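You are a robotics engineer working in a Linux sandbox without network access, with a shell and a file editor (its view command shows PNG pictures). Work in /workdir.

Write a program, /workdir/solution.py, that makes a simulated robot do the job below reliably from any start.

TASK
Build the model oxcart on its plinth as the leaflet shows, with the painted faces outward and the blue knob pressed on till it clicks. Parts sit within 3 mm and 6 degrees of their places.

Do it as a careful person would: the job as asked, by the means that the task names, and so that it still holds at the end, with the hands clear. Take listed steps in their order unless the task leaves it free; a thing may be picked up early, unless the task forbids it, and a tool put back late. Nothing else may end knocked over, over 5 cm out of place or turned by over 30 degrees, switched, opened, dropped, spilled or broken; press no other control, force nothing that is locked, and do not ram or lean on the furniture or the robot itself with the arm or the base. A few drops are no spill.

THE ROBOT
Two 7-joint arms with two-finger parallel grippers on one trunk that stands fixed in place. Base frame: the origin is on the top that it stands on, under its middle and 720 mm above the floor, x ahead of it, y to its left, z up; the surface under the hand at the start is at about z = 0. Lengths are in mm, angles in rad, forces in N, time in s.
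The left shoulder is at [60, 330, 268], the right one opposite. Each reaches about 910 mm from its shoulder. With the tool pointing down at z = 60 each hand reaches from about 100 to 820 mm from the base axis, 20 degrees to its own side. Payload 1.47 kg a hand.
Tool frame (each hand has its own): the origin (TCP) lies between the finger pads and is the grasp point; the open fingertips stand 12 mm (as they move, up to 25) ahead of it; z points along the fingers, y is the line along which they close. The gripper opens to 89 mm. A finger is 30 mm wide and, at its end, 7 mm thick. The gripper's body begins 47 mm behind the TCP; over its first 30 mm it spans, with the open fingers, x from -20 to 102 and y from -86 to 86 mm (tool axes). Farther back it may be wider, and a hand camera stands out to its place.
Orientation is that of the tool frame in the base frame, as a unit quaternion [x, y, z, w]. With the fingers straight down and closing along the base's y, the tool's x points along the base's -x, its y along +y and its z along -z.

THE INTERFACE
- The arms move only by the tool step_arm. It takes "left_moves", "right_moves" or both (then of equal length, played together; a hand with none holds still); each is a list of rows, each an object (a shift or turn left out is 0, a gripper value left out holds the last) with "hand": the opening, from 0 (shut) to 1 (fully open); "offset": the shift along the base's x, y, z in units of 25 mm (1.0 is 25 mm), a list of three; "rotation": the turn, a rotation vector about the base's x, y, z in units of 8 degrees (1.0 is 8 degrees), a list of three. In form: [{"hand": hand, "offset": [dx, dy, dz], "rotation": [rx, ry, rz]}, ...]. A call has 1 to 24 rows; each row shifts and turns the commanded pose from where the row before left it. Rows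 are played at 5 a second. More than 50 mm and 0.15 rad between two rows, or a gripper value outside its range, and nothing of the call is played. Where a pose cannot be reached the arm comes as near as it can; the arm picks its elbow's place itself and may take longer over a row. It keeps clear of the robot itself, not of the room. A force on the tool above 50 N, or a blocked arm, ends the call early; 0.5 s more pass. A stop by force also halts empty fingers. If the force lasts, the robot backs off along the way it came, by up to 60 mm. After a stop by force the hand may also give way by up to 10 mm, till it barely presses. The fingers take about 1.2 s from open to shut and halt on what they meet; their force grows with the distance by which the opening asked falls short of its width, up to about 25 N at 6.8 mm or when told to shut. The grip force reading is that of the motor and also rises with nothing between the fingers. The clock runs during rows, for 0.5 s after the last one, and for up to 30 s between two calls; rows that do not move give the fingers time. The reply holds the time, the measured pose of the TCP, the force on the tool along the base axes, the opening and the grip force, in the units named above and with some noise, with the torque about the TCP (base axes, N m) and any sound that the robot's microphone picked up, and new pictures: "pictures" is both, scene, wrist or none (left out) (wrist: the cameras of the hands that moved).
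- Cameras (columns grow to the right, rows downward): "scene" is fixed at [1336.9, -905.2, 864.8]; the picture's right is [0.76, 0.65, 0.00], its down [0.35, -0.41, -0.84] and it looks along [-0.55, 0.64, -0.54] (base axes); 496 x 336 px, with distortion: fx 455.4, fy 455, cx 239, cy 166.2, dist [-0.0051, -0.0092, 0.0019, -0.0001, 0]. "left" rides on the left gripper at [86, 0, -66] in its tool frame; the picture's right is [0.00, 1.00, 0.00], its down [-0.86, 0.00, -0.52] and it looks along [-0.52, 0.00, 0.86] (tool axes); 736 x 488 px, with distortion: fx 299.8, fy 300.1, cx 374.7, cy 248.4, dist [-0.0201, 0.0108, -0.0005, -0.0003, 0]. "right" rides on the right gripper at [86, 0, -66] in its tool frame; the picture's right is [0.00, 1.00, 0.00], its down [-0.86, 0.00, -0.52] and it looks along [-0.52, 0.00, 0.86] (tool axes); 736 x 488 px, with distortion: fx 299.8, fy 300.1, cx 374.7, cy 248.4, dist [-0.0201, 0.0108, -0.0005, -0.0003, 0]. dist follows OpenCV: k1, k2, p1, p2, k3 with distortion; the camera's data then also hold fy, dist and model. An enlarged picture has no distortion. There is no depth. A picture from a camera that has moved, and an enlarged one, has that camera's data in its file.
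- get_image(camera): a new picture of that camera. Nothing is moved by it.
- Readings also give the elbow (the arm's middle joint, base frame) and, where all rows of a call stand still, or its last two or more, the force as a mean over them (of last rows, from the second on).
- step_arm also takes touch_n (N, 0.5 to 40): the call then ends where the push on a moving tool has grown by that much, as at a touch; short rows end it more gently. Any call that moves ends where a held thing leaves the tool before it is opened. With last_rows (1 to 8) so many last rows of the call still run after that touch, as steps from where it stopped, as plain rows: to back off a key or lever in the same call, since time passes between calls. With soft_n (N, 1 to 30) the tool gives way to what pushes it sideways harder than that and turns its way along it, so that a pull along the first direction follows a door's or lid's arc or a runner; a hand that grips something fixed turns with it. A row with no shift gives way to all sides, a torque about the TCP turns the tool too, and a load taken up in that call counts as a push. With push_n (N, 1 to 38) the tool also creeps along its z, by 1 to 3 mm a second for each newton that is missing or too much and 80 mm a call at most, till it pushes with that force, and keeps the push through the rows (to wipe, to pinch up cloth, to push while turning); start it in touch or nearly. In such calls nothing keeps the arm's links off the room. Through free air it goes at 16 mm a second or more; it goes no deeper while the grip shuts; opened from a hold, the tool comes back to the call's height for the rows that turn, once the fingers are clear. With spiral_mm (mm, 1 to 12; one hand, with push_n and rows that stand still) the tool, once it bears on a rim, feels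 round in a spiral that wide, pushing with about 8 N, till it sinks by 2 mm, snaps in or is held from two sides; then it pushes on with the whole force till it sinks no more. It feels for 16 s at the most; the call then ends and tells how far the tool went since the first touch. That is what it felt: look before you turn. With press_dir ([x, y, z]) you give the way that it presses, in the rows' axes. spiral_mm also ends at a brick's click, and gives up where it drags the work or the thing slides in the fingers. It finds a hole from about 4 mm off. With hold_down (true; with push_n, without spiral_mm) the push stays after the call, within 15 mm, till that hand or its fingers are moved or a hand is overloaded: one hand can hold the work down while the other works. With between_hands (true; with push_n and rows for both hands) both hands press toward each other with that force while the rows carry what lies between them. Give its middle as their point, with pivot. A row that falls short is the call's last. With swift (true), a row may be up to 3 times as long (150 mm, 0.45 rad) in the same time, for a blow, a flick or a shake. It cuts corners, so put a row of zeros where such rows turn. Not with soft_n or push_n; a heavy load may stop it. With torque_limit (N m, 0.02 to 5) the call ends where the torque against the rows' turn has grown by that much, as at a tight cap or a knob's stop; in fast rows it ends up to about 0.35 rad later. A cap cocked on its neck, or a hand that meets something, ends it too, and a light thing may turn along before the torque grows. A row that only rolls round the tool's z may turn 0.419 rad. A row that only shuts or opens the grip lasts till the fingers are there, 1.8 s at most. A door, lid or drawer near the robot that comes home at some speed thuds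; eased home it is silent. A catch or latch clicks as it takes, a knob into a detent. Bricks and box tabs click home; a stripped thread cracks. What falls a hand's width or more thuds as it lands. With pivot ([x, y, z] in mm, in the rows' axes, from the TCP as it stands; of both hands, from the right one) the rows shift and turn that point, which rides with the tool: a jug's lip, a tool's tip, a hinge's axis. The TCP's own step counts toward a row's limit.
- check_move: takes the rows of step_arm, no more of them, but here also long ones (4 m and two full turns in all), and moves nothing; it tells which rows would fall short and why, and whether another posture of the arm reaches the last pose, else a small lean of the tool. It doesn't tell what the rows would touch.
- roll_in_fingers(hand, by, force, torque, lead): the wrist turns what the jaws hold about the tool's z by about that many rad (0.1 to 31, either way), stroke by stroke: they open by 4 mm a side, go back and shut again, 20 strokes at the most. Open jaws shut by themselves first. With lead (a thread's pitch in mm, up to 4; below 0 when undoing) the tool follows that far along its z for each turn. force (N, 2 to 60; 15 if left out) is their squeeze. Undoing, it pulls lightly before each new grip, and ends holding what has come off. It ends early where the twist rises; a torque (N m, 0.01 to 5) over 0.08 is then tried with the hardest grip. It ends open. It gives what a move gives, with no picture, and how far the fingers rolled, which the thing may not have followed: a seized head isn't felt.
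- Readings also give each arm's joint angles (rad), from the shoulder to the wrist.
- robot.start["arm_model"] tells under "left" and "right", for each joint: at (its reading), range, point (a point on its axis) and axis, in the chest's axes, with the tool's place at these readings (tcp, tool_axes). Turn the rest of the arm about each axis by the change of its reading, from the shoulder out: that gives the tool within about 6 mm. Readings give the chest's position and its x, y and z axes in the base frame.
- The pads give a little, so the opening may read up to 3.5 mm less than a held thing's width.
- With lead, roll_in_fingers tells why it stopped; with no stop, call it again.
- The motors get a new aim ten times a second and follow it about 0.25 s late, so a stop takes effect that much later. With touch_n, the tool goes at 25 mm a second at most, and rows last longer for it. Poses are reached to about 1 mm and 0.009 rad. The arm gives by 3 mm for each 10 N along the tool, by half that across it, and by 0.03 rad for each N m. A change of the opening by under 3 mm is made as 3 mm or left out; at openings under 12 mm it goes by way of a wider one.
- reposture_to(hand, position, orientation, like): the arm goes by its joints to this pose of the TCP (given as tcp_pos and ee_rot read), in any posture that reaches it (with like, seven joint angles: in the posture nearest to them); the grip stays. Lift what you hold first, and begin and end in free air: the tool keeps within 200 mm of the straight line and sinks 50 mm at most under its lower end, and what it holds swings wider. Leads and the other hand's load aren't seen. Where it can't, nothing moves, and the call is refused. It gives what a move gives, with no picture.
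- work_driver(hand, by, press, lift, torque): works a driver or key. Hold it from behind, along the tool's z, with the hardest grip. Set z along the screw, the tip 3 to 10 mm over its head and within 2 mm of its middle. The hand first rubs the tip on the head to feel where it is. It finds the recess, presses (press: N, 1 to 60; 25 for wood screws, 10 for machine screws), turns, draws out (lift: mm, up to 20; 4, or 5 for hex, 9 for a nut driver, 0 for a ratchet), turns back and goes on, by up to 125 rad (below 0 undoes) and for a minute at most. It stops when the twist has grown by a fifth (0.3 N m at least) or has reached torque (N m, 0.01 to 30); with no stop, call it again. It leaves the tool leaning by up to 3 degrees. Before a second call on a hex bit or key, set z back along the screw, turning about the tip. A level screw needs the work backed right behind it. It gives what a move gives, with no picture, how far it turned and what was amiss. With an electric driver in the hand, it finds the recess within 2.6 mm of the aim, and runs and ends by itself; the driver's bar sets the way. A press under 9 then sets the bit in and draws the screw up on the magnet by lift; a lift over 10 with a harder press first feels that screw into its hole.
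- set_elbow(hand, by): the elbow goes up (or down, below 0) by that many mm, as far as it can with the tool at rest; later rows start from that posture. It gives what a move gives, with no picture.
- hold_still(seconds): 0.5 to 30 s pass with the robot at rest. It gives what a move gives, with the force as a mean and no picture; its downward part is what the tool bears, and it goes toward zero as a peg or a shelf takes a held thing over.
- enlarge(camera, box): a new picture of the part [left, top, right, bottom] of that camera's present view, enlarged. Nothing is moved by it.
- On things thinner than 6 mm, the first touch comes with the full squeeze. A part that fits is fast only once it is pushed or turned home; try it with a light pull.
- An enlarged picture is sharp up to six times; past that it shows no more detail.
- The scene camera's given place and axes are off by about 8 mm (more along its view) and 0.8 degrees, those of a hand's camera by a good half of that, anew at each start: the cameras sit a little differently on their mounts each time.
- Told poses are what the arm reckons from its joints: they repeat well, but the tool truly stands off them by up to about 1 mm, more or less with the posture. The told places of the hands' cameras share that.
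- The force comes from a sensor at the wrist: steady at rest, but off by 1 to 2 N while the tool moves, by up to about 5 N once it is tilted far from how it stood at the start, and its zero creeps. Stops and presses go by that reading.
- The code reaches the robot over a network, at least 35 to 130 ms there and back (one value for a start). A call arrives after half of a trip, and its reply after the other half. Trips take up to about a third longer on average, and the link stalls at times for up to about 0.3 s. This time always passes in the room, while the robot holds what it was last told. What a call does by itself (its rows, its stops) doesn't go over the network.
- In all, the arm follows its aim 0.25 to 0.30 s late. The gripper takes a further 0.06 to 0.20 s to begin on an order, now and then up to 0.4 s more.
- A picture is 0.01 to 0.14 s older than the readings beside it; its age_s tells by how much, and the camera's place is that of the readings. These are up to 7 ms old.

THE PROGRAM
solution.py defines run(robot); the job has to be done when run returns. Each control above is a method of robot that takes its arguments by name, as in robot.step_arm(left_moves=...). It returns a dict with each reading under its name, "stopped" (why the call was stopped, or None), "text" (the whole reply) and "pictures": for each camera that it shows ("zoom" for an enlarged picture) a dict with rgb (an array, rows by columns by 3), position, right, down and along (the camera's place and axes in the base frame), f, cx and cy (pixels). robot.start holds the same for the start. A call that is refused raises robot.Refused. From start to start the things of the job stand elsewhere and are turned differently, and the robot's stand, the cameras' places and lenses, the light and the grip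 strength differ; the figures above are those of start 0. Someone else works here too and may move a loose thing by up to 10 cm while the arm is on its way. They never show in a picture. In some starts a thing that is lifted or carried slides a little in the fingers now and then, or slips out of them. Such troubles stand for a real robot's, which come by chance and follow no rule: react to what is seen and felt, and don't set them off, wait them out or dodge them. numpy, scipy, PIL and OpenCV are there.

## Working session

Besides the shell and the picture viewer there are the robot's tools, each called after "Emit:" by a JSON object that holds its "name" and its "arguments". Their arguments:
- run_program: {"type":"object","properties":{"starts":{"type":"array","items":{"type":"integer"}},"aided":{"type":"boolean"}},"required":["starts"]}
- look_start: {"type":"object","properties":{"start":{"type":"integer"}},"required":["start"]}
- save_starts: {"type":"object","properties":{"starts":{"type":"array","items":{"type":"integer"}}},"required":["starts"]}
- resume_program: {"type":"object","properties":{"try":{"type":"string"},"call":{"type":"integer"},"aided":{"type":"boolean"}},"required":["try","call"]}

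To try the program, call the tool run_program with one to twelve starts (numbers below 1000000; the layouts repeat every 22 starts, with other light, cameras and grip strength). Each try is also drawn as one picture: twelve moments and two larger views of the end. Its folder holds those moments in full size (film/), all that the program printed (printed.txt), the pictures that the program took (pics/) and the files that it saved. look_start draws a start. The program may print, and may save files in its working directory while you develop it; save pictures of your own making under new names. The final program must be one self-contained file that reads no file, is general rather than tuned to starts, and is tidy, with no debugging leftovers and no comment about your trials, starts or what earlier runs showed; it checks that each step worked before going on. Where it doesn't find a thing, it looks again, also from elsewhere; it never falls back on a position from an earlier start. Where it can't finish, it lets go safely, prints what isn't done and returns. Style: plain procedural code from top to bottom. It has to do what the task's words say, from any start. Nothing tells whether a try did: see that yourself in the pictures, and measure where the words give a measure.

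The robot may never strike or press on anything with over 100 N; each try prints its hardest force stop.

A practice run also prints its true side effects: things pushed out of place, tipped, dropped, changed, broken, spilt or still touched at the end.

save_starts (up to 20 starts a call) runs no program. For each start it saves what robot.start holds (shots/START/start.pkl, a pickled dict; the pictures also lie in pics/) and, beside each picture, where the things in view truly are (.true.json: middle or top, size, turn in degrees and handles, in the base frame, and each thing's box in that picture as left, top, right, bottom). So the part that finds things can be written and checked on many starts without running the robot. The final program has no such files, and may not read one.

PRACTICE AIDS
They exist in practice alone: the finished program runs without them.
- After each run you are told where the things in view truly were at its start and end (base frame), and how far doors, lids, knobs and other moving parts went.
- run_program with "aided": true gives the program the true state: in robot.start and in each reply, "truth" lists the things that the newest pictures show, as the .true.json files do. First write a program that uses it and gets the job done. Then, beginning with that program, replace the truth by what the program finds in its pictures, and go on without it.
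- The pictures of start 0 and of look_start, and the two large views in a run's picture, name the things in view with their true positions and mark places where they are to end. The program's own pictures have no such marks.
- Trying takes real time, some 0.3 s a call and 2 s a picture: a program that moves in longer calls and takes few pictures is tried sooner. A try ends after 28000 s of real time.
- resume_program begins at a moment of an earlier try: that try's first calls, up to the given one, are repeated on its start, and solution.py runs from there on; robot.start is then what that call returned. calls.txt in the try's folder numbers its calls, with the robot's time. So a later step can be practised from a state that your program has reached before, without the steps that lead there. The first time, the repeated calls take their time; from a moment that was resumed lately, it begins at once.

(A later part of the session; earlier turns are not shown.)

```bash
cd /workdir; cat src/e_find.py
```

```text
# ---------------------------------------------------------------- colours

TABLE_COLOUR = np.array([139.0, 87.0, 48.0])
# Paint, how common it is, then the mean and the spread of log(red / green), log(blue / green) and log brightness.
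SHADES = [("table", 0.6, 0.51, -0.62, 4.0, 0.07, 0.1, 0.3), ("table", 4, 0.43, -0.53, 4.53, 0.04, 0.07, 0.15),
          ("tray", 0.5, 0.26, -0.28, 4.1, 0.06, 0.06, 0.3), ("tray", 1.2, 0.21, -0.27, 4.72, 0.03, 0.04, 0.17),
          ("dark", 0.2, 0.6, -0.45, 3.6, 0.07, 0.11, 0.3), ("dark", 0.5, 0.45, -0.26, 4.18, 0.06, 0.05, 0.17),
          ("dark", 0.3, 0.31, -0.18, 4.53, 0.06, 0.04, 0.2), ("room", 0.7, 0.66, -0.14, 4.27, 0.07, 0.05, 0.2),
          ("red", 0.7, 1.17, -0.44, 3.73, 0.22, 0.12, 0.3), ("red", 0.5, 0.88, -0.27, 4.39, 0.22, 0.1, 0.25),
          ("blue", 0.3, 0.05, 0.2, 3.6, 0.15, 0.15, 0.46), ("blue", 0.7, -0.26, 0.4, 3.95, 0.14, 0.12, 0.35),
          ("yellow", 0.3, 0.38, -1.27, 4.3, 0.06, 0.28, 0.26), ("yellow", 0.7, 0.32, -1.1, 4.85, 0.05, 0.22, 0.17),
          ("green", 0.4, -0.3, -0.57, 3.9, 0.18, 0.1, 0.25), ("green", 0.6, -0.48, -0.52, 4.48, 0.14, 0.08, 0.2),
          ("wood", 0.5, 0.33, -0.5, 4.45, 0.06, 0.05, 0.24), ("wood", 1, 0.27, -0.46, 4.97, 0.04, 0.05, 0.17),
          ("wood", 0.8, 0.26, -0.46, 4.6, 0.04, 0.05, 0.28), ("brass", 0.08, 0.34, -0.73, 4.62, 0.04, 0.08, 0.16),
          ("brass", 0.25, 0.56, -1.1, 3.68, 0.08, 0.2, 0.2), ("brass", 0.25, 0.43, -0.82, 4.14, 0.06, 0.14, 0.2),
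          ("black", 0.7, 0.18, -0.1, 3.55, 0.1, 0.09, 0.33), ("paper", 1, 0.1, -0.12, 5.25, 0.04, 0.04, 0.2)]
TINT_LOW, TINT_STEP, TINT_BINS = np.array([-1.0, -1.9, 2.4]), np.array([0.025, 0.025, 0.2]), (112, 112, 16)


@functools.lru_cache(None)
def paint_chances():
    """For each paint and each bin of colours, the chance that such a pixel shows that paint."""
    tints = TINT_LOW + TINT_STEP * (np.indices(TINT_BINS).reshape(3, -1).T + 0.5)
    chances = np.zeros((len(PAINTS), len(tints)), np.float32)
    for paint, weight, *numbers in SHADES:
        mean, spread = np.reshape(numbers, (2, 3))
        chances[PAINTS.index(paint)] += weight / spread.prod() * (1 + (((tints - mean) / spread) ** 2).sum(1) / 12) ** -7.5
    chances /= chances.sum(0) + 0.1
    for paint, lookalike, share in (("red", "room", 0.33), ("brass", "yellow", 0.5), ("black", "blue", 0.33)):
        chances[PAINTS.index(paint)] += share * chances[PAINTS.index(lookalike)]
    return chances


def tint_of(rgb):
    logs = np.log(rgb + 8)
    return np.stack([logs[..., 0] - logs[..., 1], logs[..., 2] - logs[..., 1], logs.mean(-1)], axis=-1)


def balance_colours(views):
    """Sets a camera's colour gains so that the table top has its usual colour."""
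    spots = np.mgrid[250:700:8, -500:500:8, 0:1].reshape(3, -1).T
    pixels = [project(view, inverse(camera_pose(view)), spots) for view in views]
    colours = np.concatenate([sample(view["rgb"], at[None])[0][in_picture(view, at)] for view, at in zip(views, pixels)])
    gain = np.ones(3)
    for width in (0.25, 0.15, 0.15):
        like = (np.abs(tint_of(colours * gain) - tint_of(TABLE_COLOUR)) < (width, width, 0.7)).all(1)
        gain = TABLE_COLOUR / np.median(colours[like], axis=0)
    STATE["gains"][views[0]["hand"]] = gain.astype(np.float32)


def colour_bins(hand, rgb):
    cells = ((tint_of(rgb * STATE["gains"][hand]) - TINT_LOW) / TINT_STEP).astype(np.int32)
    return np.ravel_multi_index(np.moveaxis(cells, -1, 0), TINT_BINS, mode="clip").astype(np.int32)


def tint_bins(view):
    if "bins" not in view:
        view["bins"] = colour_bins(view["hand"], view["rgb"])
    return view["bins"]


# ---------------------------------------------------------------- finding things

def table_area():
    """The lowest and the highest corner of the part of the table that lies before the robot."""
    return pose_of(STATE["tables"])[:2, 3] + np.array([(-560, -550), (5, 550)])


def known_scene(view, but=None):
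    """The view with, for every third pixel, the depth of the nearest known thing and the paint it accounts for (255: any)."""
    rows, columns = (np.array(view["rgb"].shape[:2]) + 2) // 3
    rays = np.stack([*np.meshgrid(np.arange(columns) * 3 + 1, np.arange(rows) * 3 + 1), np.ones((rows, columns))], -1)
    rays = (rays @ np.linalg.inv(view["lens"]).T).astype(np.float32)
    depth, claimed = np.full((rows, columns), 1e4, np.float32), np.zeros((rows, columns), np.uint8)
    to_camera = inverse(camera_pose(view))
    for shape, pose in blockers_in(view, but):
        pose = to_camera @ pose
        solids = [solid for solid in shape["solids"] if not solid.get("flat")]
        for solid, planes in zip(solids, np.split(shape["planes"], shape["first_plane"][1:])):
            pixels = project(view, pose, solid["corners"]) / 3
            (left, top), (right, bottom) = np.clip([pixels.min(0), pixels.max(0) + 1], 0, (columns, rows)).astype(int)
            if left == right or top == bottom or carry(pose, solid["corners"])[:, 2].max() < 5:
                continue
            normals = pose[:3, :3] @ planes[:, :3].T
            rates = rays[top:bottom, left:right] @ normals.astype(np.float32) + np.float32(1e-12)
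            crossings = (pose[:3, 3] @ normals - planes[:, 3]).astype(np.float32) / rates
            enter, leave = np.where(rates < 0, crossings, 0).max(2), np.where(rates > 0, crossings, 1e4).min(2)
            nearer = (enter < leave) & (enter < depth[top:bottom, left:right])
            depth[top:bottom, left:right][nearer] = enter[nearer]
            claimed[top:bottom, left:right][nearer] = PAINTS.index(solid["paint"]) if solid["paint"] in ("tray", "dark") else 255
    return dict(view, bins=tint_bins(view), to_camera=to_camera, depth=depth, claimed=cv2.dilate(claimed, np.ones((3, 3))))


def paint_evidence(scene, points, paints):
    """From -1 to 1: whether the picture shows these paints at these points; 0 where it cannot tell."""
    pixels = project(scene, scene["to_camera"], points)
    distance = points @ scene["to_camera"][2, :3] + scene["to_camera"][2, 3]
    shown = in_picture(scene, pixels, 1) & (distance > 20) & (distance < 620)
    columns, rows = np.moveaxis(np.where(shown[..., None], pixels + 0.5, 0).astype(np.int32), -1, 0)
    shown &= scene["depth"][rows // 3, columns // 3] > distance - 4
    evidence = np.minimum(3 * paint_chances()[paints, scene["bins"][rows, columns]] - 1, 1)
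    claimed = scene["claimed"][rows // 3, columns // 3]
    return np.where(((claimed == 255) | (claimed == paints)) & (evidence > 0), 0.25, 1) * evidence * shown, shown


def merit(shape, poses, scenes, count):
    """How well each of these poses of a shape explains the colours in the pictures."""
    skin = shape["skin"][(shape["skin"][:, 6] > 1) & ((shape["skin"][:, 3:6] @ poses[:, 2, :3].T).max(1) > -0.8)][:count]
    turns = poses[:, :3, :3].transpose(0, 2, 1)
    points, normals = skin[:, :3] @ turns + poses[:, None, :3, 3], skin[:, 3:6] @ turns
    total = np.zeros(len(poses))
    for scene in scenes:
        facing = np.maximum(dot(unit(inverse(scene["to_camera"])[:3, 3] - points), normals), 0)
        total += (facing * paint_evidence(scene, points, skin[:, 6].astype(int))[0]).mean(1)
    return 4 * total / len(scenes)


def moved_poses(pose, frame, steps):
    """A pose moved by each of the steps, which count in the given frame."""
    moves = np.tile(np.eye(4), (len(steps), 1, 1))
    moves[:, :3, :3], moves[:, :3, 3] = Rotation.from_rotvec(steps[:, 3:]).as_matrix(), steps[:, :3]
    return frame @ moves @ inverse(frame) @ pose


def best_pose_near(shape, pose, frame, spread, scenes, rounds=8):
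    """Searches about a pose, in ever narrower random steps, for the one that best explains the colours."""
    mean, width = np.zeros(6), spread
    for _ in range(rounds):
        steps = mean + width * STATE["dice"].normal(size=(120, 6))
        merits = merit(shape, moved_poses(pose, frame, steps), scenes, 120 + 2 * int(shape["radius"]))
        merits -= 0.002 * ((steps / spread) ** 2).sum(1)
        best = np.argsort(-merits)[:14]
        mean, width = steps[best].mean(0), 0.35 * width + 0.75 * steps[best].std(0)
    return merits[best].mean(), moved_poses(pose, frame, mean[None])[0]


def agreement(thing, views):
    """The shares of a thing's outline and of its paint that the views bear out, and how many of its points they show."""
    edges, paints = [], []
    for view in views:
        line = seen_outline(thing, view)
        if line is None:
            continue
        pose, camera = pose_of(thing, view["stances"]), camera_pose(view)
        gaps, clarity, _ = find_edges(view, inverse(camera) @ pose, line, 2.0)
        edges += list((np.minimum(2 * clarity, 1) * (np.abs(gaps) < 0.5 + line["pixel"]))[line["rim"]])
        skin = shape_of(thing["kind"])["skin"][:400]
        points = carry(pose, skin[:, :3])
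        pixels = project(view, inverse(camera), points)
        facing = dot(unit(camera[:3, 3] - points), skin[:, 3:6] @ pose[:3, :3].T) > 0.3
        keep = np.flatnonzero(facing & (skin[:, 6] > 1) & in_picture(view, pixels))
        keep = keep[~hidden(points[keep], camera[:3, 3], blockers_in(view, thing) + [(shape_of(thing["kind"]), pose)])]
        columns, rows = (pixels[keep] + 0.5).astype(int).T
        paints += list(paint_chances()[skin[keep, 6].astype(int), tint_bins(view)[rows, columns]])
    return sum(edges) / (len(edges) + 3), sum(paints) / (len(paints) + 3), len(edges)


def ground_level(spot):
    """The height of the table, tray, plinth or cart floor under a spot."""
    level = 0.0
    for thing in STATE["things"]:
        if thing["kind"] in ("plinth", "body_tray", "wheel_tray", "floor"):
            corners, pose = SOLIDS[thing["kind"]][0]["corners"], pose_of(thing)
            inside = carry(inverse(pose), np.r_[spot[:2], pose[2, 3]])[:2]
            if (inside > corners.min(0)[:2]).all() and (inside < corners.max(0)[:2]).all():
                level = max(level, carry(pose, corners)[:, 2].mean() + np.ptp(corners[:, 2]) / 2)
    return level


def on_ground(kind, pose):
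    """A thing's pose, shifted so that it touches level ground with its centre over the origin."""
    corners = carry(pose, shape_of(kind)["corners"])
    return shift(*-(corners.min(0) + corners.max(0))[:2] / 2, -corners[:, 2].min()) @ pose


def rests_of(kind):
    """The ways in which a thing can rest on level ground."""
    upright, on_end, on_flank, upended = np.eye(4), turn(X, 90), turn(Y, 90), turn(X, 180)
    turns = dict(wheel=[on_end, turn(X, -90), upright], pin=[upright, on_end], sack=[upright, on_end], knob=[upright, on_end],
                 chassis=[upright, upended], side=[on_end, turn(X, -90)], gate=[on_end, upright], bar=[upright, on_flank],
                 yoke=[upright, on_flank, upended])
    return [on_ground(kind, rest) for rest in turns.get(kind, [upright])]


def likely_spots(shape, scenes, area, heights, count):
    """The places in an area where most of a shape's chief paint shows that nothing known accounts for."""
    paints = shape["skin"][:, 6].astype(int)
    size = np.sqrt(sum(ConvexHull(solid["corners"]).area for solid in shape["solids"] if not solid.get("flat"))) / 8
    cell = max(4.0, size / 4)
    grid = np.stack(np.meshgrid(*(np.arange(low, high, cell) for low, high in np.transpose(area)), heights, indexing="ij"), -1)
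    votes, seen = np.zeros(grid.shape[:3]), np.zeros(grid.shape[:3])
    for scene in scenes:
        evidence, shown = paint_evidence(scene, grid, np.bincount(paints[paints > 1]).argmax())
        votes, seen = votes + np.maximum(evidence, 0), seen + shown
    votes *= grid[..., 2] < cv2.dilate(height_map("left"), np.ones((9, 9)))[cells_of(grid)] + shape["radius"] + 10
    votes = cv2.GaussianBlur(votes / (seen + 1.5), (0, 0), size / cell / 1.5).reshape(-1)
    grid, spots = grid.reshape(-1, 3), []
    while len(spots) < count and votes.max() > 0.01:
        spots.append(grid[votes.argmax()])
        votes[np.linalg.norm(grid - spots[-1], axis=1) < 2.5 * size] = 0
    return spots


def rough_guesses(kind, scenes, area, rests, anyhow):
    """Poses of a thing that roughly explain the colours in an area, best first: (merit, pose, its ground pose, scenes)."""
    shape, dice = shape_of(kind), STATE["dice"]
    heights = np.arange(8, 180, 12) if anyhow else np.unique([carry(rest, shape["centre"])[2].round() + 4 for rest in rests])
    guesses = []
    for spot in likely_spots(shape, scenes, area, heights, 4 if shape["radius"] > 150 else 6):
        near = [scene for scene in scenes if in_picture(scene, project(scene, scene["to_camera"], spot), -shape["radius"] / 2)]
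        starts = [(shift(*spot[:2], ground_level(spot)) @ rest, (1, 1, 0, 0, 0, 1), 250) for rest in rests]
        starts += [(shift(*spot - shape["centre"]), np.ones(6), 1000)] * bool(anyhow)
        for (pose, free, count), quarter in itertools.product(starts * bool(near), range(4)):
            if quarter and not all(free) and abs(pose[2, :3] @ SPIN_AXIS.get(kind, 0 * X)) > 0.9:
                continue
            steps = np.c_[dice.normal(0, 0.2 * shape["radius"] + 1, (count, 3)), dice.uniform(-np.pi, np.pi, (count, 2)),
                          (dice.random(count) + quarter - 2) * np.pi / 2] * free
            poses = moved_poses(pose, shift(*carry(pose, shape["centre"])), steps)
            merits = merit(shape, poses, near, 60 + int(shape["radius"])) * len(near) / (len(near) + 1)
            guesses.append((merits.max(), poses[merits.argmax()], not all(free), near))
    return sorted(guesses, key=lambda guess: -guess[0])


def likeness(thing, views):
    """From 0 to 1: how well the views bear out that a thing is where it is thought to be."""
    edges, paint, count = agreement(thing, views)
    return edges * paint * count / (count + 30)


def gap_under(thing):
    """How far a thing would float over the table and what stands on it; below zero where it would sink in."""
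    points = cloud_of(thing)[::2]
    gaps = [least_gap(shape_of(each["kind"]), pose_of(each), points) for each in STATE["things"] if not each.get("lost")]
    return min(gaps + [points[:, 2].min()])


def is_double(thing):
    """Whether a candidate is merely a known thing of its kind, seen again."""
    shape = shape_of(thing["kind"])
    inner = carry(pose_of(thing), shape["skin"][:200, :3] - 2 * shape["skin"][:200, 3:6])
    return any((depth_inside(shape, carry(inverse(pose_of(known)), inner)) < 0).mean() > 0.2
               for known in STATE["things"] if known["kind"] == thing["kind"] and not known.get("lost"))


def right_way_up(gate, views):
    """Turns a gate's pose over if the views show that the curls beside its flower reach farther down than up."""
    upright = 0.0
    for view in views:
        to_camera = inverse(camera_pose(view)) @ pose_of(gate)
        facing = unit(inverse(to_camera)[:3, 3])[1]
        curls = np.array([[(x, 3.2 * np.sign(facing), 28.4 + rise) for x in (-24, -21, 21, 24)] for rise in (12, -8.4, -12, 8.4)])
        upright += facing ** 2 * tint_of(sample(view["rgb"], project(view, to_camera, curls)))[..., 0].mean(1) @ (-1, -1, 1, 1)
    if upright < -0.5:
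        seat(gate, None, pose_of(gate) @ shift(0, 0, 56.8) @ turn(Y, 180), gate["slack"])


def settle(thing, views):
    """Fits a candidate to the views' edges and gives it a score."""
    radius = shape_of(thing["kind"])["radius"]
    adjust(views, [thing], [thing], [reach for reach in (30, 24, 18, 12, 9, 6, 4) if reach < radius / 9] + [3, 2, 2])
    odd = 0.005 * ((thing["step"] / thing["slack"]) ** 2).sum() + 0.05 * (pose_of(thing)[2, 2] < 0.8) + is_double(thing)
    if thing["slack"] is FREE:
        odd += 0.04
        seat(thing, None, pose_of(thing), slack((50, 50, 2), (5, 5, 50)))
    if thing["kind"] == "gate":
        right_way_up(thing, views)
    return likeness(thing, views) - odd - 0.03 * np.clip(abs(gap_under(thing)) - 1.5, 0, 10) * (radius < 150), thing


def variant_of(thing, scenes, attempt):
    """Another candidate worth trying: the thing a little aside, leaning otherwise, or turned over."""
    kind, shape, pose, dice = thing["kind"], shape_of(thing["kind"]), pose_of(thing), STATE["dice"]
    if shape["radius"] > 150:
        return seat(dict(kind=kind), None, pose @ twist(dice.normal(0, slack((25, 12, 0), (0, 0, 5)))), thing["slack"])
    if attempt < 3 or attempt > 5 and attempt % 2:
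        spread = slack(3, 15) if attempt < 3 else slack(3 + shape["radius"] / 6, 25)
        pose = best_pose_near(shape, pose, shift(*centre_of(thing)), spread, scenes)[1]
    else:
        change = turn(np.eye(3)[attempt % 3], 180) if attempt < 6 else twist(dice.normal(0, slack(2.5, 6)))
        pose = shift(0, 0, -gap_under(thing)) @ pose @ shift(*shape["centre"]) @ change @ shift(*-shape["centre"])
    return seat(dict(kind=kind), None, pose, FREE)


def search(kind, views, area, anyhow, hints=()):
    """Candidates for an unknown thing at rest on the ground, lying anyhow or near a hinted pose: (score, thing), best first."""
    shape = shape_of(kind)
    large = shape["radius"] > 150
    guesses = []
    scenes = [known_scene(view) for view in views]
    for _, pose, grounded, near in rough_guesses(kind, scenes, area, rests_of(kind), anyhow)[:8]:
        tilt = 12 if not grounded else 0.3 if large else 4
        rise = 6 if not grounded else tilt / 3
        spread = slack((2 + shape["radius"] / 8,) * 2 + (rise,), (tilt, tilt, 10))
        worth, better = best_pose_near(shape, pose, shift(*carry(pose, shape["centre"])), spread, near)
        thing = seat(dict(kind=kind), None, pose, slack((50, 50, rise), (tilt, tilt, 50)) if grounded else FREE)
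        guesses.append((worth * len(near) / (len(near) + 1), set_pose(thing, better), near))
    guesses.sort(key=lambda guess: -guess[0])
    things = [thing for _, thing, _ in guesses[:2 if large else 4]]
    if things and kind == "plinth":
        things[1:] = [seat(dict(kind=kind), None, pose_of(things[0]) @ HALF_TURN, things[0]["slack"])]
    found = [settle(thing, views) for thing in things + [seat(dict(kind=kind), None, hint, FREE) for hint in hints]]
    for attempt in range(18 if found else 0):
        found.sort(key=lambda pair: -pair[0])
        if found[0][0] < (0.5 if large else 0.4) or attempt < 6 and not large:
            found.append(settle(variant_of(found[0][1], scenes, attempt), views))
    return sorted(found, key=lambda pair: -pair[0])
```

```bash
cd /workdir; cat src/f_arm.py
```

```text
# ---------------------------------------------------------------- moving the arms

WIDEST = 88.8
CELL = 3.5
DOWN = turn(X, 180)


class Trouble(Exception):
    """Something went otherwise than planned; the text says what."""


class NoWay(Trouble):
    """A hand cannot get to a place; nothing has moved."""


def call(control, **arguments):
    """Uses one of the robot's controls and notes how the hands then stand."""
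    try:
        reply = getattr(STATE["robot"], control)(**arguments)
    except STATE["robot"].Refused as refusal:
        raise Trouble(f"{control} was refused ({refusal})") from refusal
    note_readings(reply)
    STATE["heard"] += str(reply.get("heard") or "")
    return reply


def note_readings(reply):
    for hand in HANDS:
        if hand + "_tcp_pos" in reply:
            told = shift(*reply[hand + "_tcp_pos"])
            told[:3, :3] = Rotation.from_quat(reply[hand + "_ee_rot"]).as_matrix()
            STATE["stances"][hand] = dict(told=told, width=reply[hand + "_width"], error=STATE["errors"][hand],
                                          angles=np.array(reply[hand + "_joint angles"]),
                                          force=np.array(reply.get(hand + "_mean force", reply[hand + "_ft_force"])))


def tool(hand):
    return tool_pose(STATE["stances"][hand])


def other(hand):
    return HANDS[hand == "left"]


def held_by(hand):
    return [thing for thing in STATE["things"] if thing["parent"] == hand]


def apart(first, second):
    """The distance (mm) and the angle (degrees) between two poses."""
    step = untwist(inverse(first) @ second)
    return np.linalg.norm(step[:3]), np.degrees(np.linalg.norm(step[3:]))


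def between(start, goal, share):
    """The pose that lies so far along the straight way from one pose to another."""
    return start @ twist(share * untwist(inverse(start) @ goal))


def arm_at(hand, angles):
    """The tool's pose at these joint angles, with each joint's axis and a point on it."""
    model = STATE["arms"][hand]
    pose, axes, points = STATE["chest"], [], []
    for axis, point, angle in zip(unit(np.array(model["axis"])), np.array(model["point"]), angles - model["at"]):
        axes.append(pose[:3, :3] @ axis)
        points.append(carry(pose, point))
        link = twist(np.r_[0, 0, 0, axis * angle])
        link[:3, 3] = point - link[:3, :3] @ point
        pose = pose @ link
    end = shift(*model["tcp"])
    end[:3, :3] = np.transpose(model["tool_axes"])
    return pose @ end, np.array(axes), np.array(points)


def angles_for(hand, goal, like=None):
    """Joint angles that put the tool at a pose, with the elbow up or like the given ones; None where there are none."""
    model = STATE["arms"][hand]
    wrist = goal[:3, 3] - 200 * goal[:3, 2] - carry(STATE["chest"], np.array(model["point"][0]))
    if np.linalg.norm(wrist) > 730:
        return None
    angles = np.array([np.arctan2(wrist[1], wrist[0]) * model["axis"][0][2], 0.2, 0, 1.5, 0, 1.2, 0]) if like is None else like.copy()
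    if like is None:
        pose, axes, _ = arm_at(hand, angles)
        angles[6] = axes[6] @ pose[:3, 2] * np.arctan2(goal[:3, 0] @ pose[:3, 1], goal[:3, 0] @ pose[:3, 0])
    free = [0, 1, 3, 4, 5, 6]
    for _ in range(30):
        pose, axes, points = arm_at(hand, angles)
        error = np.r_[(goal - pose)[:3, 3] / 300, cv2.Rodrigues(goal[:3, :3] @ pose[:3, :3].T)[0][:, 0]]
        if np.linalg.norm(error) < 2e-3:
            angles[6] = angles[6] if like is not None else (angles[6] + np.pi) % (2 * np.pi) - np.pi
            return angles if joint_room(hand, angles) > 0.03 else None
        rates = np.c_[np.cross(axes, pose[:3, 3] - points) / 300, axes][free].T
        change = np.linalg.solve(rates.T @ rates + 1e-3 * np.eye(6), rates.T @ error)
        angles[free] += change / max(1, np.abs(change).max() / 0.4)
    return None


def joint_room(hand, angles):
    lowest, highest = np.transpose(STATE["arms"][hand]["range"])
    return min((angles - lowest).min(), (highest - angles).min())


def strain(hand, angles):
    """The cost of a posture: near a joint's end, with a straight wrist, or at full stretch."""
    if angles is None:
        return np.inf
    joints = arm_at(hand, angles)[2]
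    excess = ((0.3 - joint_room(hand, angles)) / 0.15, (0.3 - abs(angles[5])) / 0.2, (np.linalg.norm(joints[4] - joints[0]) - 610) / 20)
    return (np.maximum(excess, 0) ** 2).sum()


def arm_spine(hand, angles):
    """Points along the middle of an arm, from its foot to its flange."""
    joints = arm_at(hand, angles)[2]
    joints = np.r_[[joints[0] * (1, 1, 0)], joints]
    return np.concatenate([np.linspace(a, b, int(np.linalg.norm(b - a) / 50) + 2)[1:] for a, b in zip(joints, joints[1:])])


def surroundings(hand, but=(), with_other_arm=True):
    """What a hand has to keep clear of: the things and the other hand, as shapes and as points, and the other arm's spine."""
    things = [thing for thing in STATE["things"] if thing["parent"] != hand and not among(thing, but)
              and (thing["kind"] == "plinth" or not thing.get("lost"))]
    stance = STATE["stances"][other(hand)]
    shapes = [(shape_of(thing["kind"]), pose_of(thing)) for thing in things]
    shapes += [(hand_shape(round(stance["width"])), tool_pose(stance))] * with_other_arm
    return dict(shapes=shapes, cloud=np.concatenate([carry(pose, shape["cloud"]) for shape, pose in shapes]),
                spine=arm_spine(other(hand), stance["angles"])[:None if with_other_arm else 6])


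def gap_to(cloud, shape, pose, enough):
    """How far a shape at a pose stays from these points and from the table; at most enough."""
    corners = carry(pose, shape["corners"])
    near = cloud[((cloud > corners.min(0) - enough) & (cloud < corners.max(0) + enough)).all(1)]
    near = carry(inverse(pose), near)
    near = near[((near > shape["corners"].min(0) - enough) & (near < shape["corners"].max(0) + enough)).all(1)]
    return min(enough, corners[:, 2].min(), depth_inside(shape, near).min(initial=enough))


def arm_gap(hand, angles, around):
    """How far an arm's links and its hand stay from the other arm, and its links from all else."""
    spine, pose = arm_spine(hand, angles), arm_at(hand, angles)[0]
    body = np.r_[spine, carry(pose, np.array([(0, 0, -100), (0, 0, -40), (60, 0, -90)]))]
    tall = around["cloud"][around["cloud"][:, 2] > spine[10:, 2].min() - 100][::3]
    return min(cdist(body, around["spine"]).min() - 100, spine[10:, 2].min() - 60, cdist(spine[10:], tall).min(initial=1e3) - 55)


def loads_of(hand):
    """The shapes of a hand and of what it holds, with their poses in the tool frame."""
    return ([(hand_shape(round(STATE["stances"][hand]["width"])), np.eye(4))]
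            + [(shape_of(thing["kind"]), inverse(tool(hand)) @ pose_of(thing)) for thing in held_by(hand)])


def load_gap(hand, pose, around, enough):
    """How far a hand and what it holds would stay from all else, with the tool at this pose."""
    return min(gap_to(around["cloud"], shape, pose @ place, enough) for shape, place in loads_of(hand))


def aim_of(hand):
    """Where a hand has been told to be. It rests within a millimetre of that, unless something holds it back."""
    return STATE["aims"][hand] @ twist(STATE["errors"][hand]["step"])


def rows_between(starts, ends, pace):
    """For each hand the rows, equally many, that take it straight from one pose to another by pace mm a row at most."""
    steps = {hand: np.r_[(end - starts[hand])[:3, 3] / 25, np.degrees(untwist(end @ inverse(starts[hand]))[3:]) / 8]
             for hand, end in ends.items()}
    count = int(max(max(np.linalg.norm(step[:3]) * 25 / pace, np.linalg.norm(step[3:]) * 1.2) for step in steps.values())) + 1
    return {hand: [dict(offset=list(step[:3] / count), rotation=list(step[3:] / count))] * count for hand, step in steps.items()}


def play(rows, **options):
    """Plays the hands' rows. Returns why it was stopped, or None."""
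    for first in range(0, max(map(len, rows.values())), 24):
        stopped = call("step_arm", **{hand + "_moves": own[first:first + 24] for hand, own in rows.items()}, **options)["stopped"]
        if stopped:
            STATE["aims"].update({hand: STATE["stances"][hand]["told"] for hand in rows})
            return stopped
    return None


def move(goals, pace=30.0, **options):
    """Moves hands straight to poses. Returns why it was stopped, or None."""
    starts = dict(STATE["aims"])
    ends = {hand: goal @ inverse(twist(STATE["errors"][hand]["step"])) for hand, goal in goals.items()}
    STATE["aims"].update(ends)
    stopped = play(rows_between(starts, ends, pace), **options)
    for hand in ends if "row's line" in (stopped or "") else ():
        way, done = (ends[hand] - starts[hand])[:3, 3], (STATE["aims"][hand] - starts[hand])[:3, 3]
        STATE["aims"][hand] = between(starts[hand], ends[hand], done @ way / (way @ way + 1e-6))
    return stopped


def go(hand, goal, pace=30.0):
    """Moves a hand straight to a pose through free air. Unless it is rising fast, it halts at a touch."""
    for _ in range(2):
        rising = pace > 12 and goal[2, 3] > tool(hand)[2, 3] + 5
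        stopped = move({hand: goal}, pace, **{} if rising else dict(touch_n=12))
        if stopped:
            raise Trouble(f"the {hand} hand was {stopped}")
        if max(apart(tool(hand), goal)) < 2.5:
            return
        STATE["aims"][hand] = STATE["stances"][hand]["told"]
    if max(apart(tool(hand), goal)) > 6:
        raise Trouble(f"the {hand} hand does not reach its place")


def set_width(hand, width):
    """Opens or shuts a gripper. Returns the opening that it then has."""
    if abs(STATE["stances"][hand]["width"] - width) > 1.5:
        call("step_arm", **{hand + "_moves": [dict(hand=float(min(width / WIDEST, 1)))]})
        call("hold_still", seconds=0.5)
    return STATE["stances"][hand]["width"]


def leg_is_clear(hand, start, goal, around, margin):
    """Whether the straight way between two poses keeps the margin, or at least as clear as its ends do."""
    distance, angle = apart(start, goal)
    gaps = [load_gap(hand, between(start, goal, share), around, margin) for share in np.linspace(0, 1, int(distance / 12 + angle / 6) + 2)]
    return min(gaps) >= min(gaps[0], gaps[-1]) - 1


def swing_is_clear(hand, first, last, around):
    """Whether an arm keeps well clear of everything while its joints turn from one posture to another."""
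    for angles in np.linspace(first, last, int(np.abs((last - first) * (25, 25, 10, 20, 10, 10, 5)).max()) + 2):
        if load_gap(hand, arm_at(hand, angles)[0], around, 18) < 18 or arm_gap(hand, angles, around) < 0:
            return False
    return True


def way_up(hand, pose, like, level, aside, around):
    """A pose in free air over the given one, where the hand and its load clear this level, with its joint angles; or None."""
    lowest = load_gap(hand, shift(0, -pose[1, 3], 0) @ pose, dict(cloud=np.zeros((0, 3))), 500)
    raised = shift(*aside, max(level - lowest, 0)) @ pose
    angles = angles_for(hand, raised, like)
    if angles is None or not swing_is_clear(hand, angles, angles, around):
        return None
    return (raised, angles) if leg_is_clear(hand, pose, raised, around, 6 if any(aside) else 12) else None


def way_on(hand, angles, around):
    """Some pose, with its joint angles, to which an arm can swing from this posture; or None."""
    dice, rest = STATE["dice"], angles_for(hand, rest_pose(hand))
    further = (angles + dice.random() * (rest - angles) * (dice.random(7) < 0.6) + dice.normal(0, 0.15, 7)) * (1, 1, 0, 1, 1, 1, 1)
    pose = arm_at(hand, further)[0]
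    return (pose, further) if strain(hand, further) < 1 and pose[0, 3] > 280 and swing_is_clear(hand, angles, further, around) else None


def swing(hand, pose, angles):
    """Turns an arm by its joints to a pose."""
    STATE["errors"][hand] = dict(step=np.zeros(6), slack=STANCE_SLACK)
    reply = call("reposture_to", hand=hand, position=list(pose[:3, 3]), like=list(angles),
                 orientation=list(Rotation.from_matrix(pose[:3, :3]).as_quat()))
    STATE["aims"][hand] = STATE["stances"][hand]["told"] if reply["stopped"] else pose
    if reply["stopped"]:
        raise Trouble(f"the {hand} arm was {reply['stopped']}")


def route(hand, goal, around):
    """A clear way to a pose, sought from both of its ends: the poses and postures between which the arm swings, or None."""
    dice, trees, ends = STATE["dice"], ([], []), ((tool(hand), STATE["stances"][hand]["angles"]), (goal, None))
    for attempt, side in itertools.product(range(150), (0, 1)):
        if attempt < 6 or attempt % 3 == 0 or not trees[side]:
            aside = dice.normal(0, 45, 2) * (attempt >= 6)
            path = [way_up(hand, *ends[side], (100, 150, 200, 270, 50, 350, 120)[attempt % 7], aside, around)]
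        else:
            path = trees[side][dice.integers(len(trees[side]))]
            path = path + [way_on(hand, path[-1][1], around)]
        if path[-1] and not any(np.allclose(path[-1][0], known[-1][0]) for known in trees[side]):
            trees[side].append(path)
            for facing in sorted(trees[1 - side], key=lambda known: np.abs(known[-1][1] - path[-1][1])[:6].sum())[:4]:
                if swing_is_clear(hand, path[-1][1], facing[-1][1], around):
                    return (path + facing[::-1])[::1 - 2 * side]
    return None


def cells_of(points):
    """The cells of the height map over which these points lie."""
    return tuple(np.moveaxis(np.clip(points[..., :2] / CELL + 300, 0, 599).astype(np.int32), -1, 0))


def height_map(hand):
    """How high the things stand on each cell of the table, but for what this hand holds."""
    heights, tops = np.zeros((600, 600), np.float32), []
    for shape, pose in surroundings(hand, (), False)["shapes"]:
        tops += [carry(pose, solid["corners"]) for solid in shape["solids"]]
    for corners in sorted(tops, key=lambda corners: corners[:, 2].max()):
        cv2.fillConvexPoly(heights, cv2.convexHull(np.c_[cells_of(corners)[::-1]]), float(corners[:, 2].max()))
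    return heights


def low_route(hand, goal, around):
    """Poses along the straight way to a pose, only so high that the hand and its load clear what stands there; or None."""
    start, angles, last = tool(hand), STATE["stances"][hand]["angles"], angles_for(hand, goal)
    if last is None:
        return None
    cloud, heights = surroundings(hand, (), False)["cloud"], np.zeros((600, 600), np.float32)
    np.maximum.at(heights, cells_of(cloud), cloud[:, 2])
    heights = cv2.dilate(heights, cv2.getStructuringElement(cv2.MORPH_ELLIPSE, (13, 13))) + 20
    load, poses, levels = np.concatenate([carry(place, shape["cloud"]) for shape, place in loads_of(hand)]), [], [start[2, 3]]
    for share in np.linspace(0, 1, int(max(apart(start, goal)[0] / 14, np.abs(last - angles).max() / 0.1)) + 2):
        poses.append(arm_at(hand, angles + share * (last - angles))[0])
        poses[-1][:3, 3] = (start + share * (goal - start))[:3, 3] * (1, 1, 0)
        points = carry(poses[-1], load)
        levels.append((heights[cells_of(points)] - points[:, 2]).max())
    levels = np.max([levels[:-1], levels[1:], levels[2:] + [goal[2, 3]]], axis=0)
    levels = np.minimum(np.maximum.accumulate(levels), np.maximum.accumulate(levels[::-1])[::-1])
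    poses = [shift(0, 0, level) @ pose for level, pose in zip(levels, poses)]
    for pose in poses:
        angles = angles_for(hand, pose, angles)
        if angles is None or arm_gap(hand, angles, around) < 0 or load_gap(hand, pose, around, 3) < 3:
            return None
    return poses if leg_is_clear(hand, start, poses[0], around, 8) and leg_is_clear(hand, poses[-1], goal, around, 8) else None


def follow(hand, poses):
    """Carries what a hand holds steadily along these poses."""
    legs = zip([STATE["aims"][hand]] + poses, poses)
    STATE["errors"][hand], STATE["aims"][hand] = dict(step=np.zeros(6), slack=STANCE_SLACK), poses[-1]
    stopped = play({hand: [row for start, end in legs for row in rows_between({hand: start}, {hand: end}, 15)[hand]]})
    if stopped:
        raise Trouble(f"the {hand} hand was {stopped}")


def travel(hand, goal):
    """Takes a hand through free air to a pose: straight where that is near and clear, else up, across and down. Parts are carried low."""
    around, (distance, angle) = surroundings(hand), apart(tool(hand), goal)
    if load_gap(hand, goal, around, 1) < 0:
        raise NoWay(f"there is no room for the {hand} hand")
    if (distance < 180 and angle < 30 and angles_for(hand, goal, STATE["stances"][hand]["angles"]) is not None
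            and leg_is_clear(hand, tool(hand), goal, around, 12)):
        return go(hand, goal, 12 if held_by(hand) else 30)
    poses = held_by(hand) and low_route(hand, goal, around)
    if poses:
        follow(hand, poses)
        return go(hand, goal, 12)
    stops = route(hand, goal, around)
    if stops is None:
        raise NoWay(f"there is no clear way for the {hand} hand")
    if apart(tool(hand), stops[0][0])[0] > 1:
        go(hand, stops[0][0])
    for pose, angles in stops[1:]:
        swing(hand, pose, angles)
    if apart(stops[-1][0], goal)[0] > 0.5:
        go(hand, goal)


def rest_pose(hand):
    side = 1 if hand == "left" else -1
    return shift(330, side * 480, 300) @ turn(Z, -side * 90) @ DOWN


def park(hand):
    """Takes a hand out of the other's way, to its own side. If the other one hems it in, that one goes first."""
    if apart(tool(hand), rest_pose(hand))[0] > 30:
        try:
            travel(hand, rest_pose(hand))
        except NoWay:
            for each in (other(hand), hand):
                travel(each, rest_pose(each))
```

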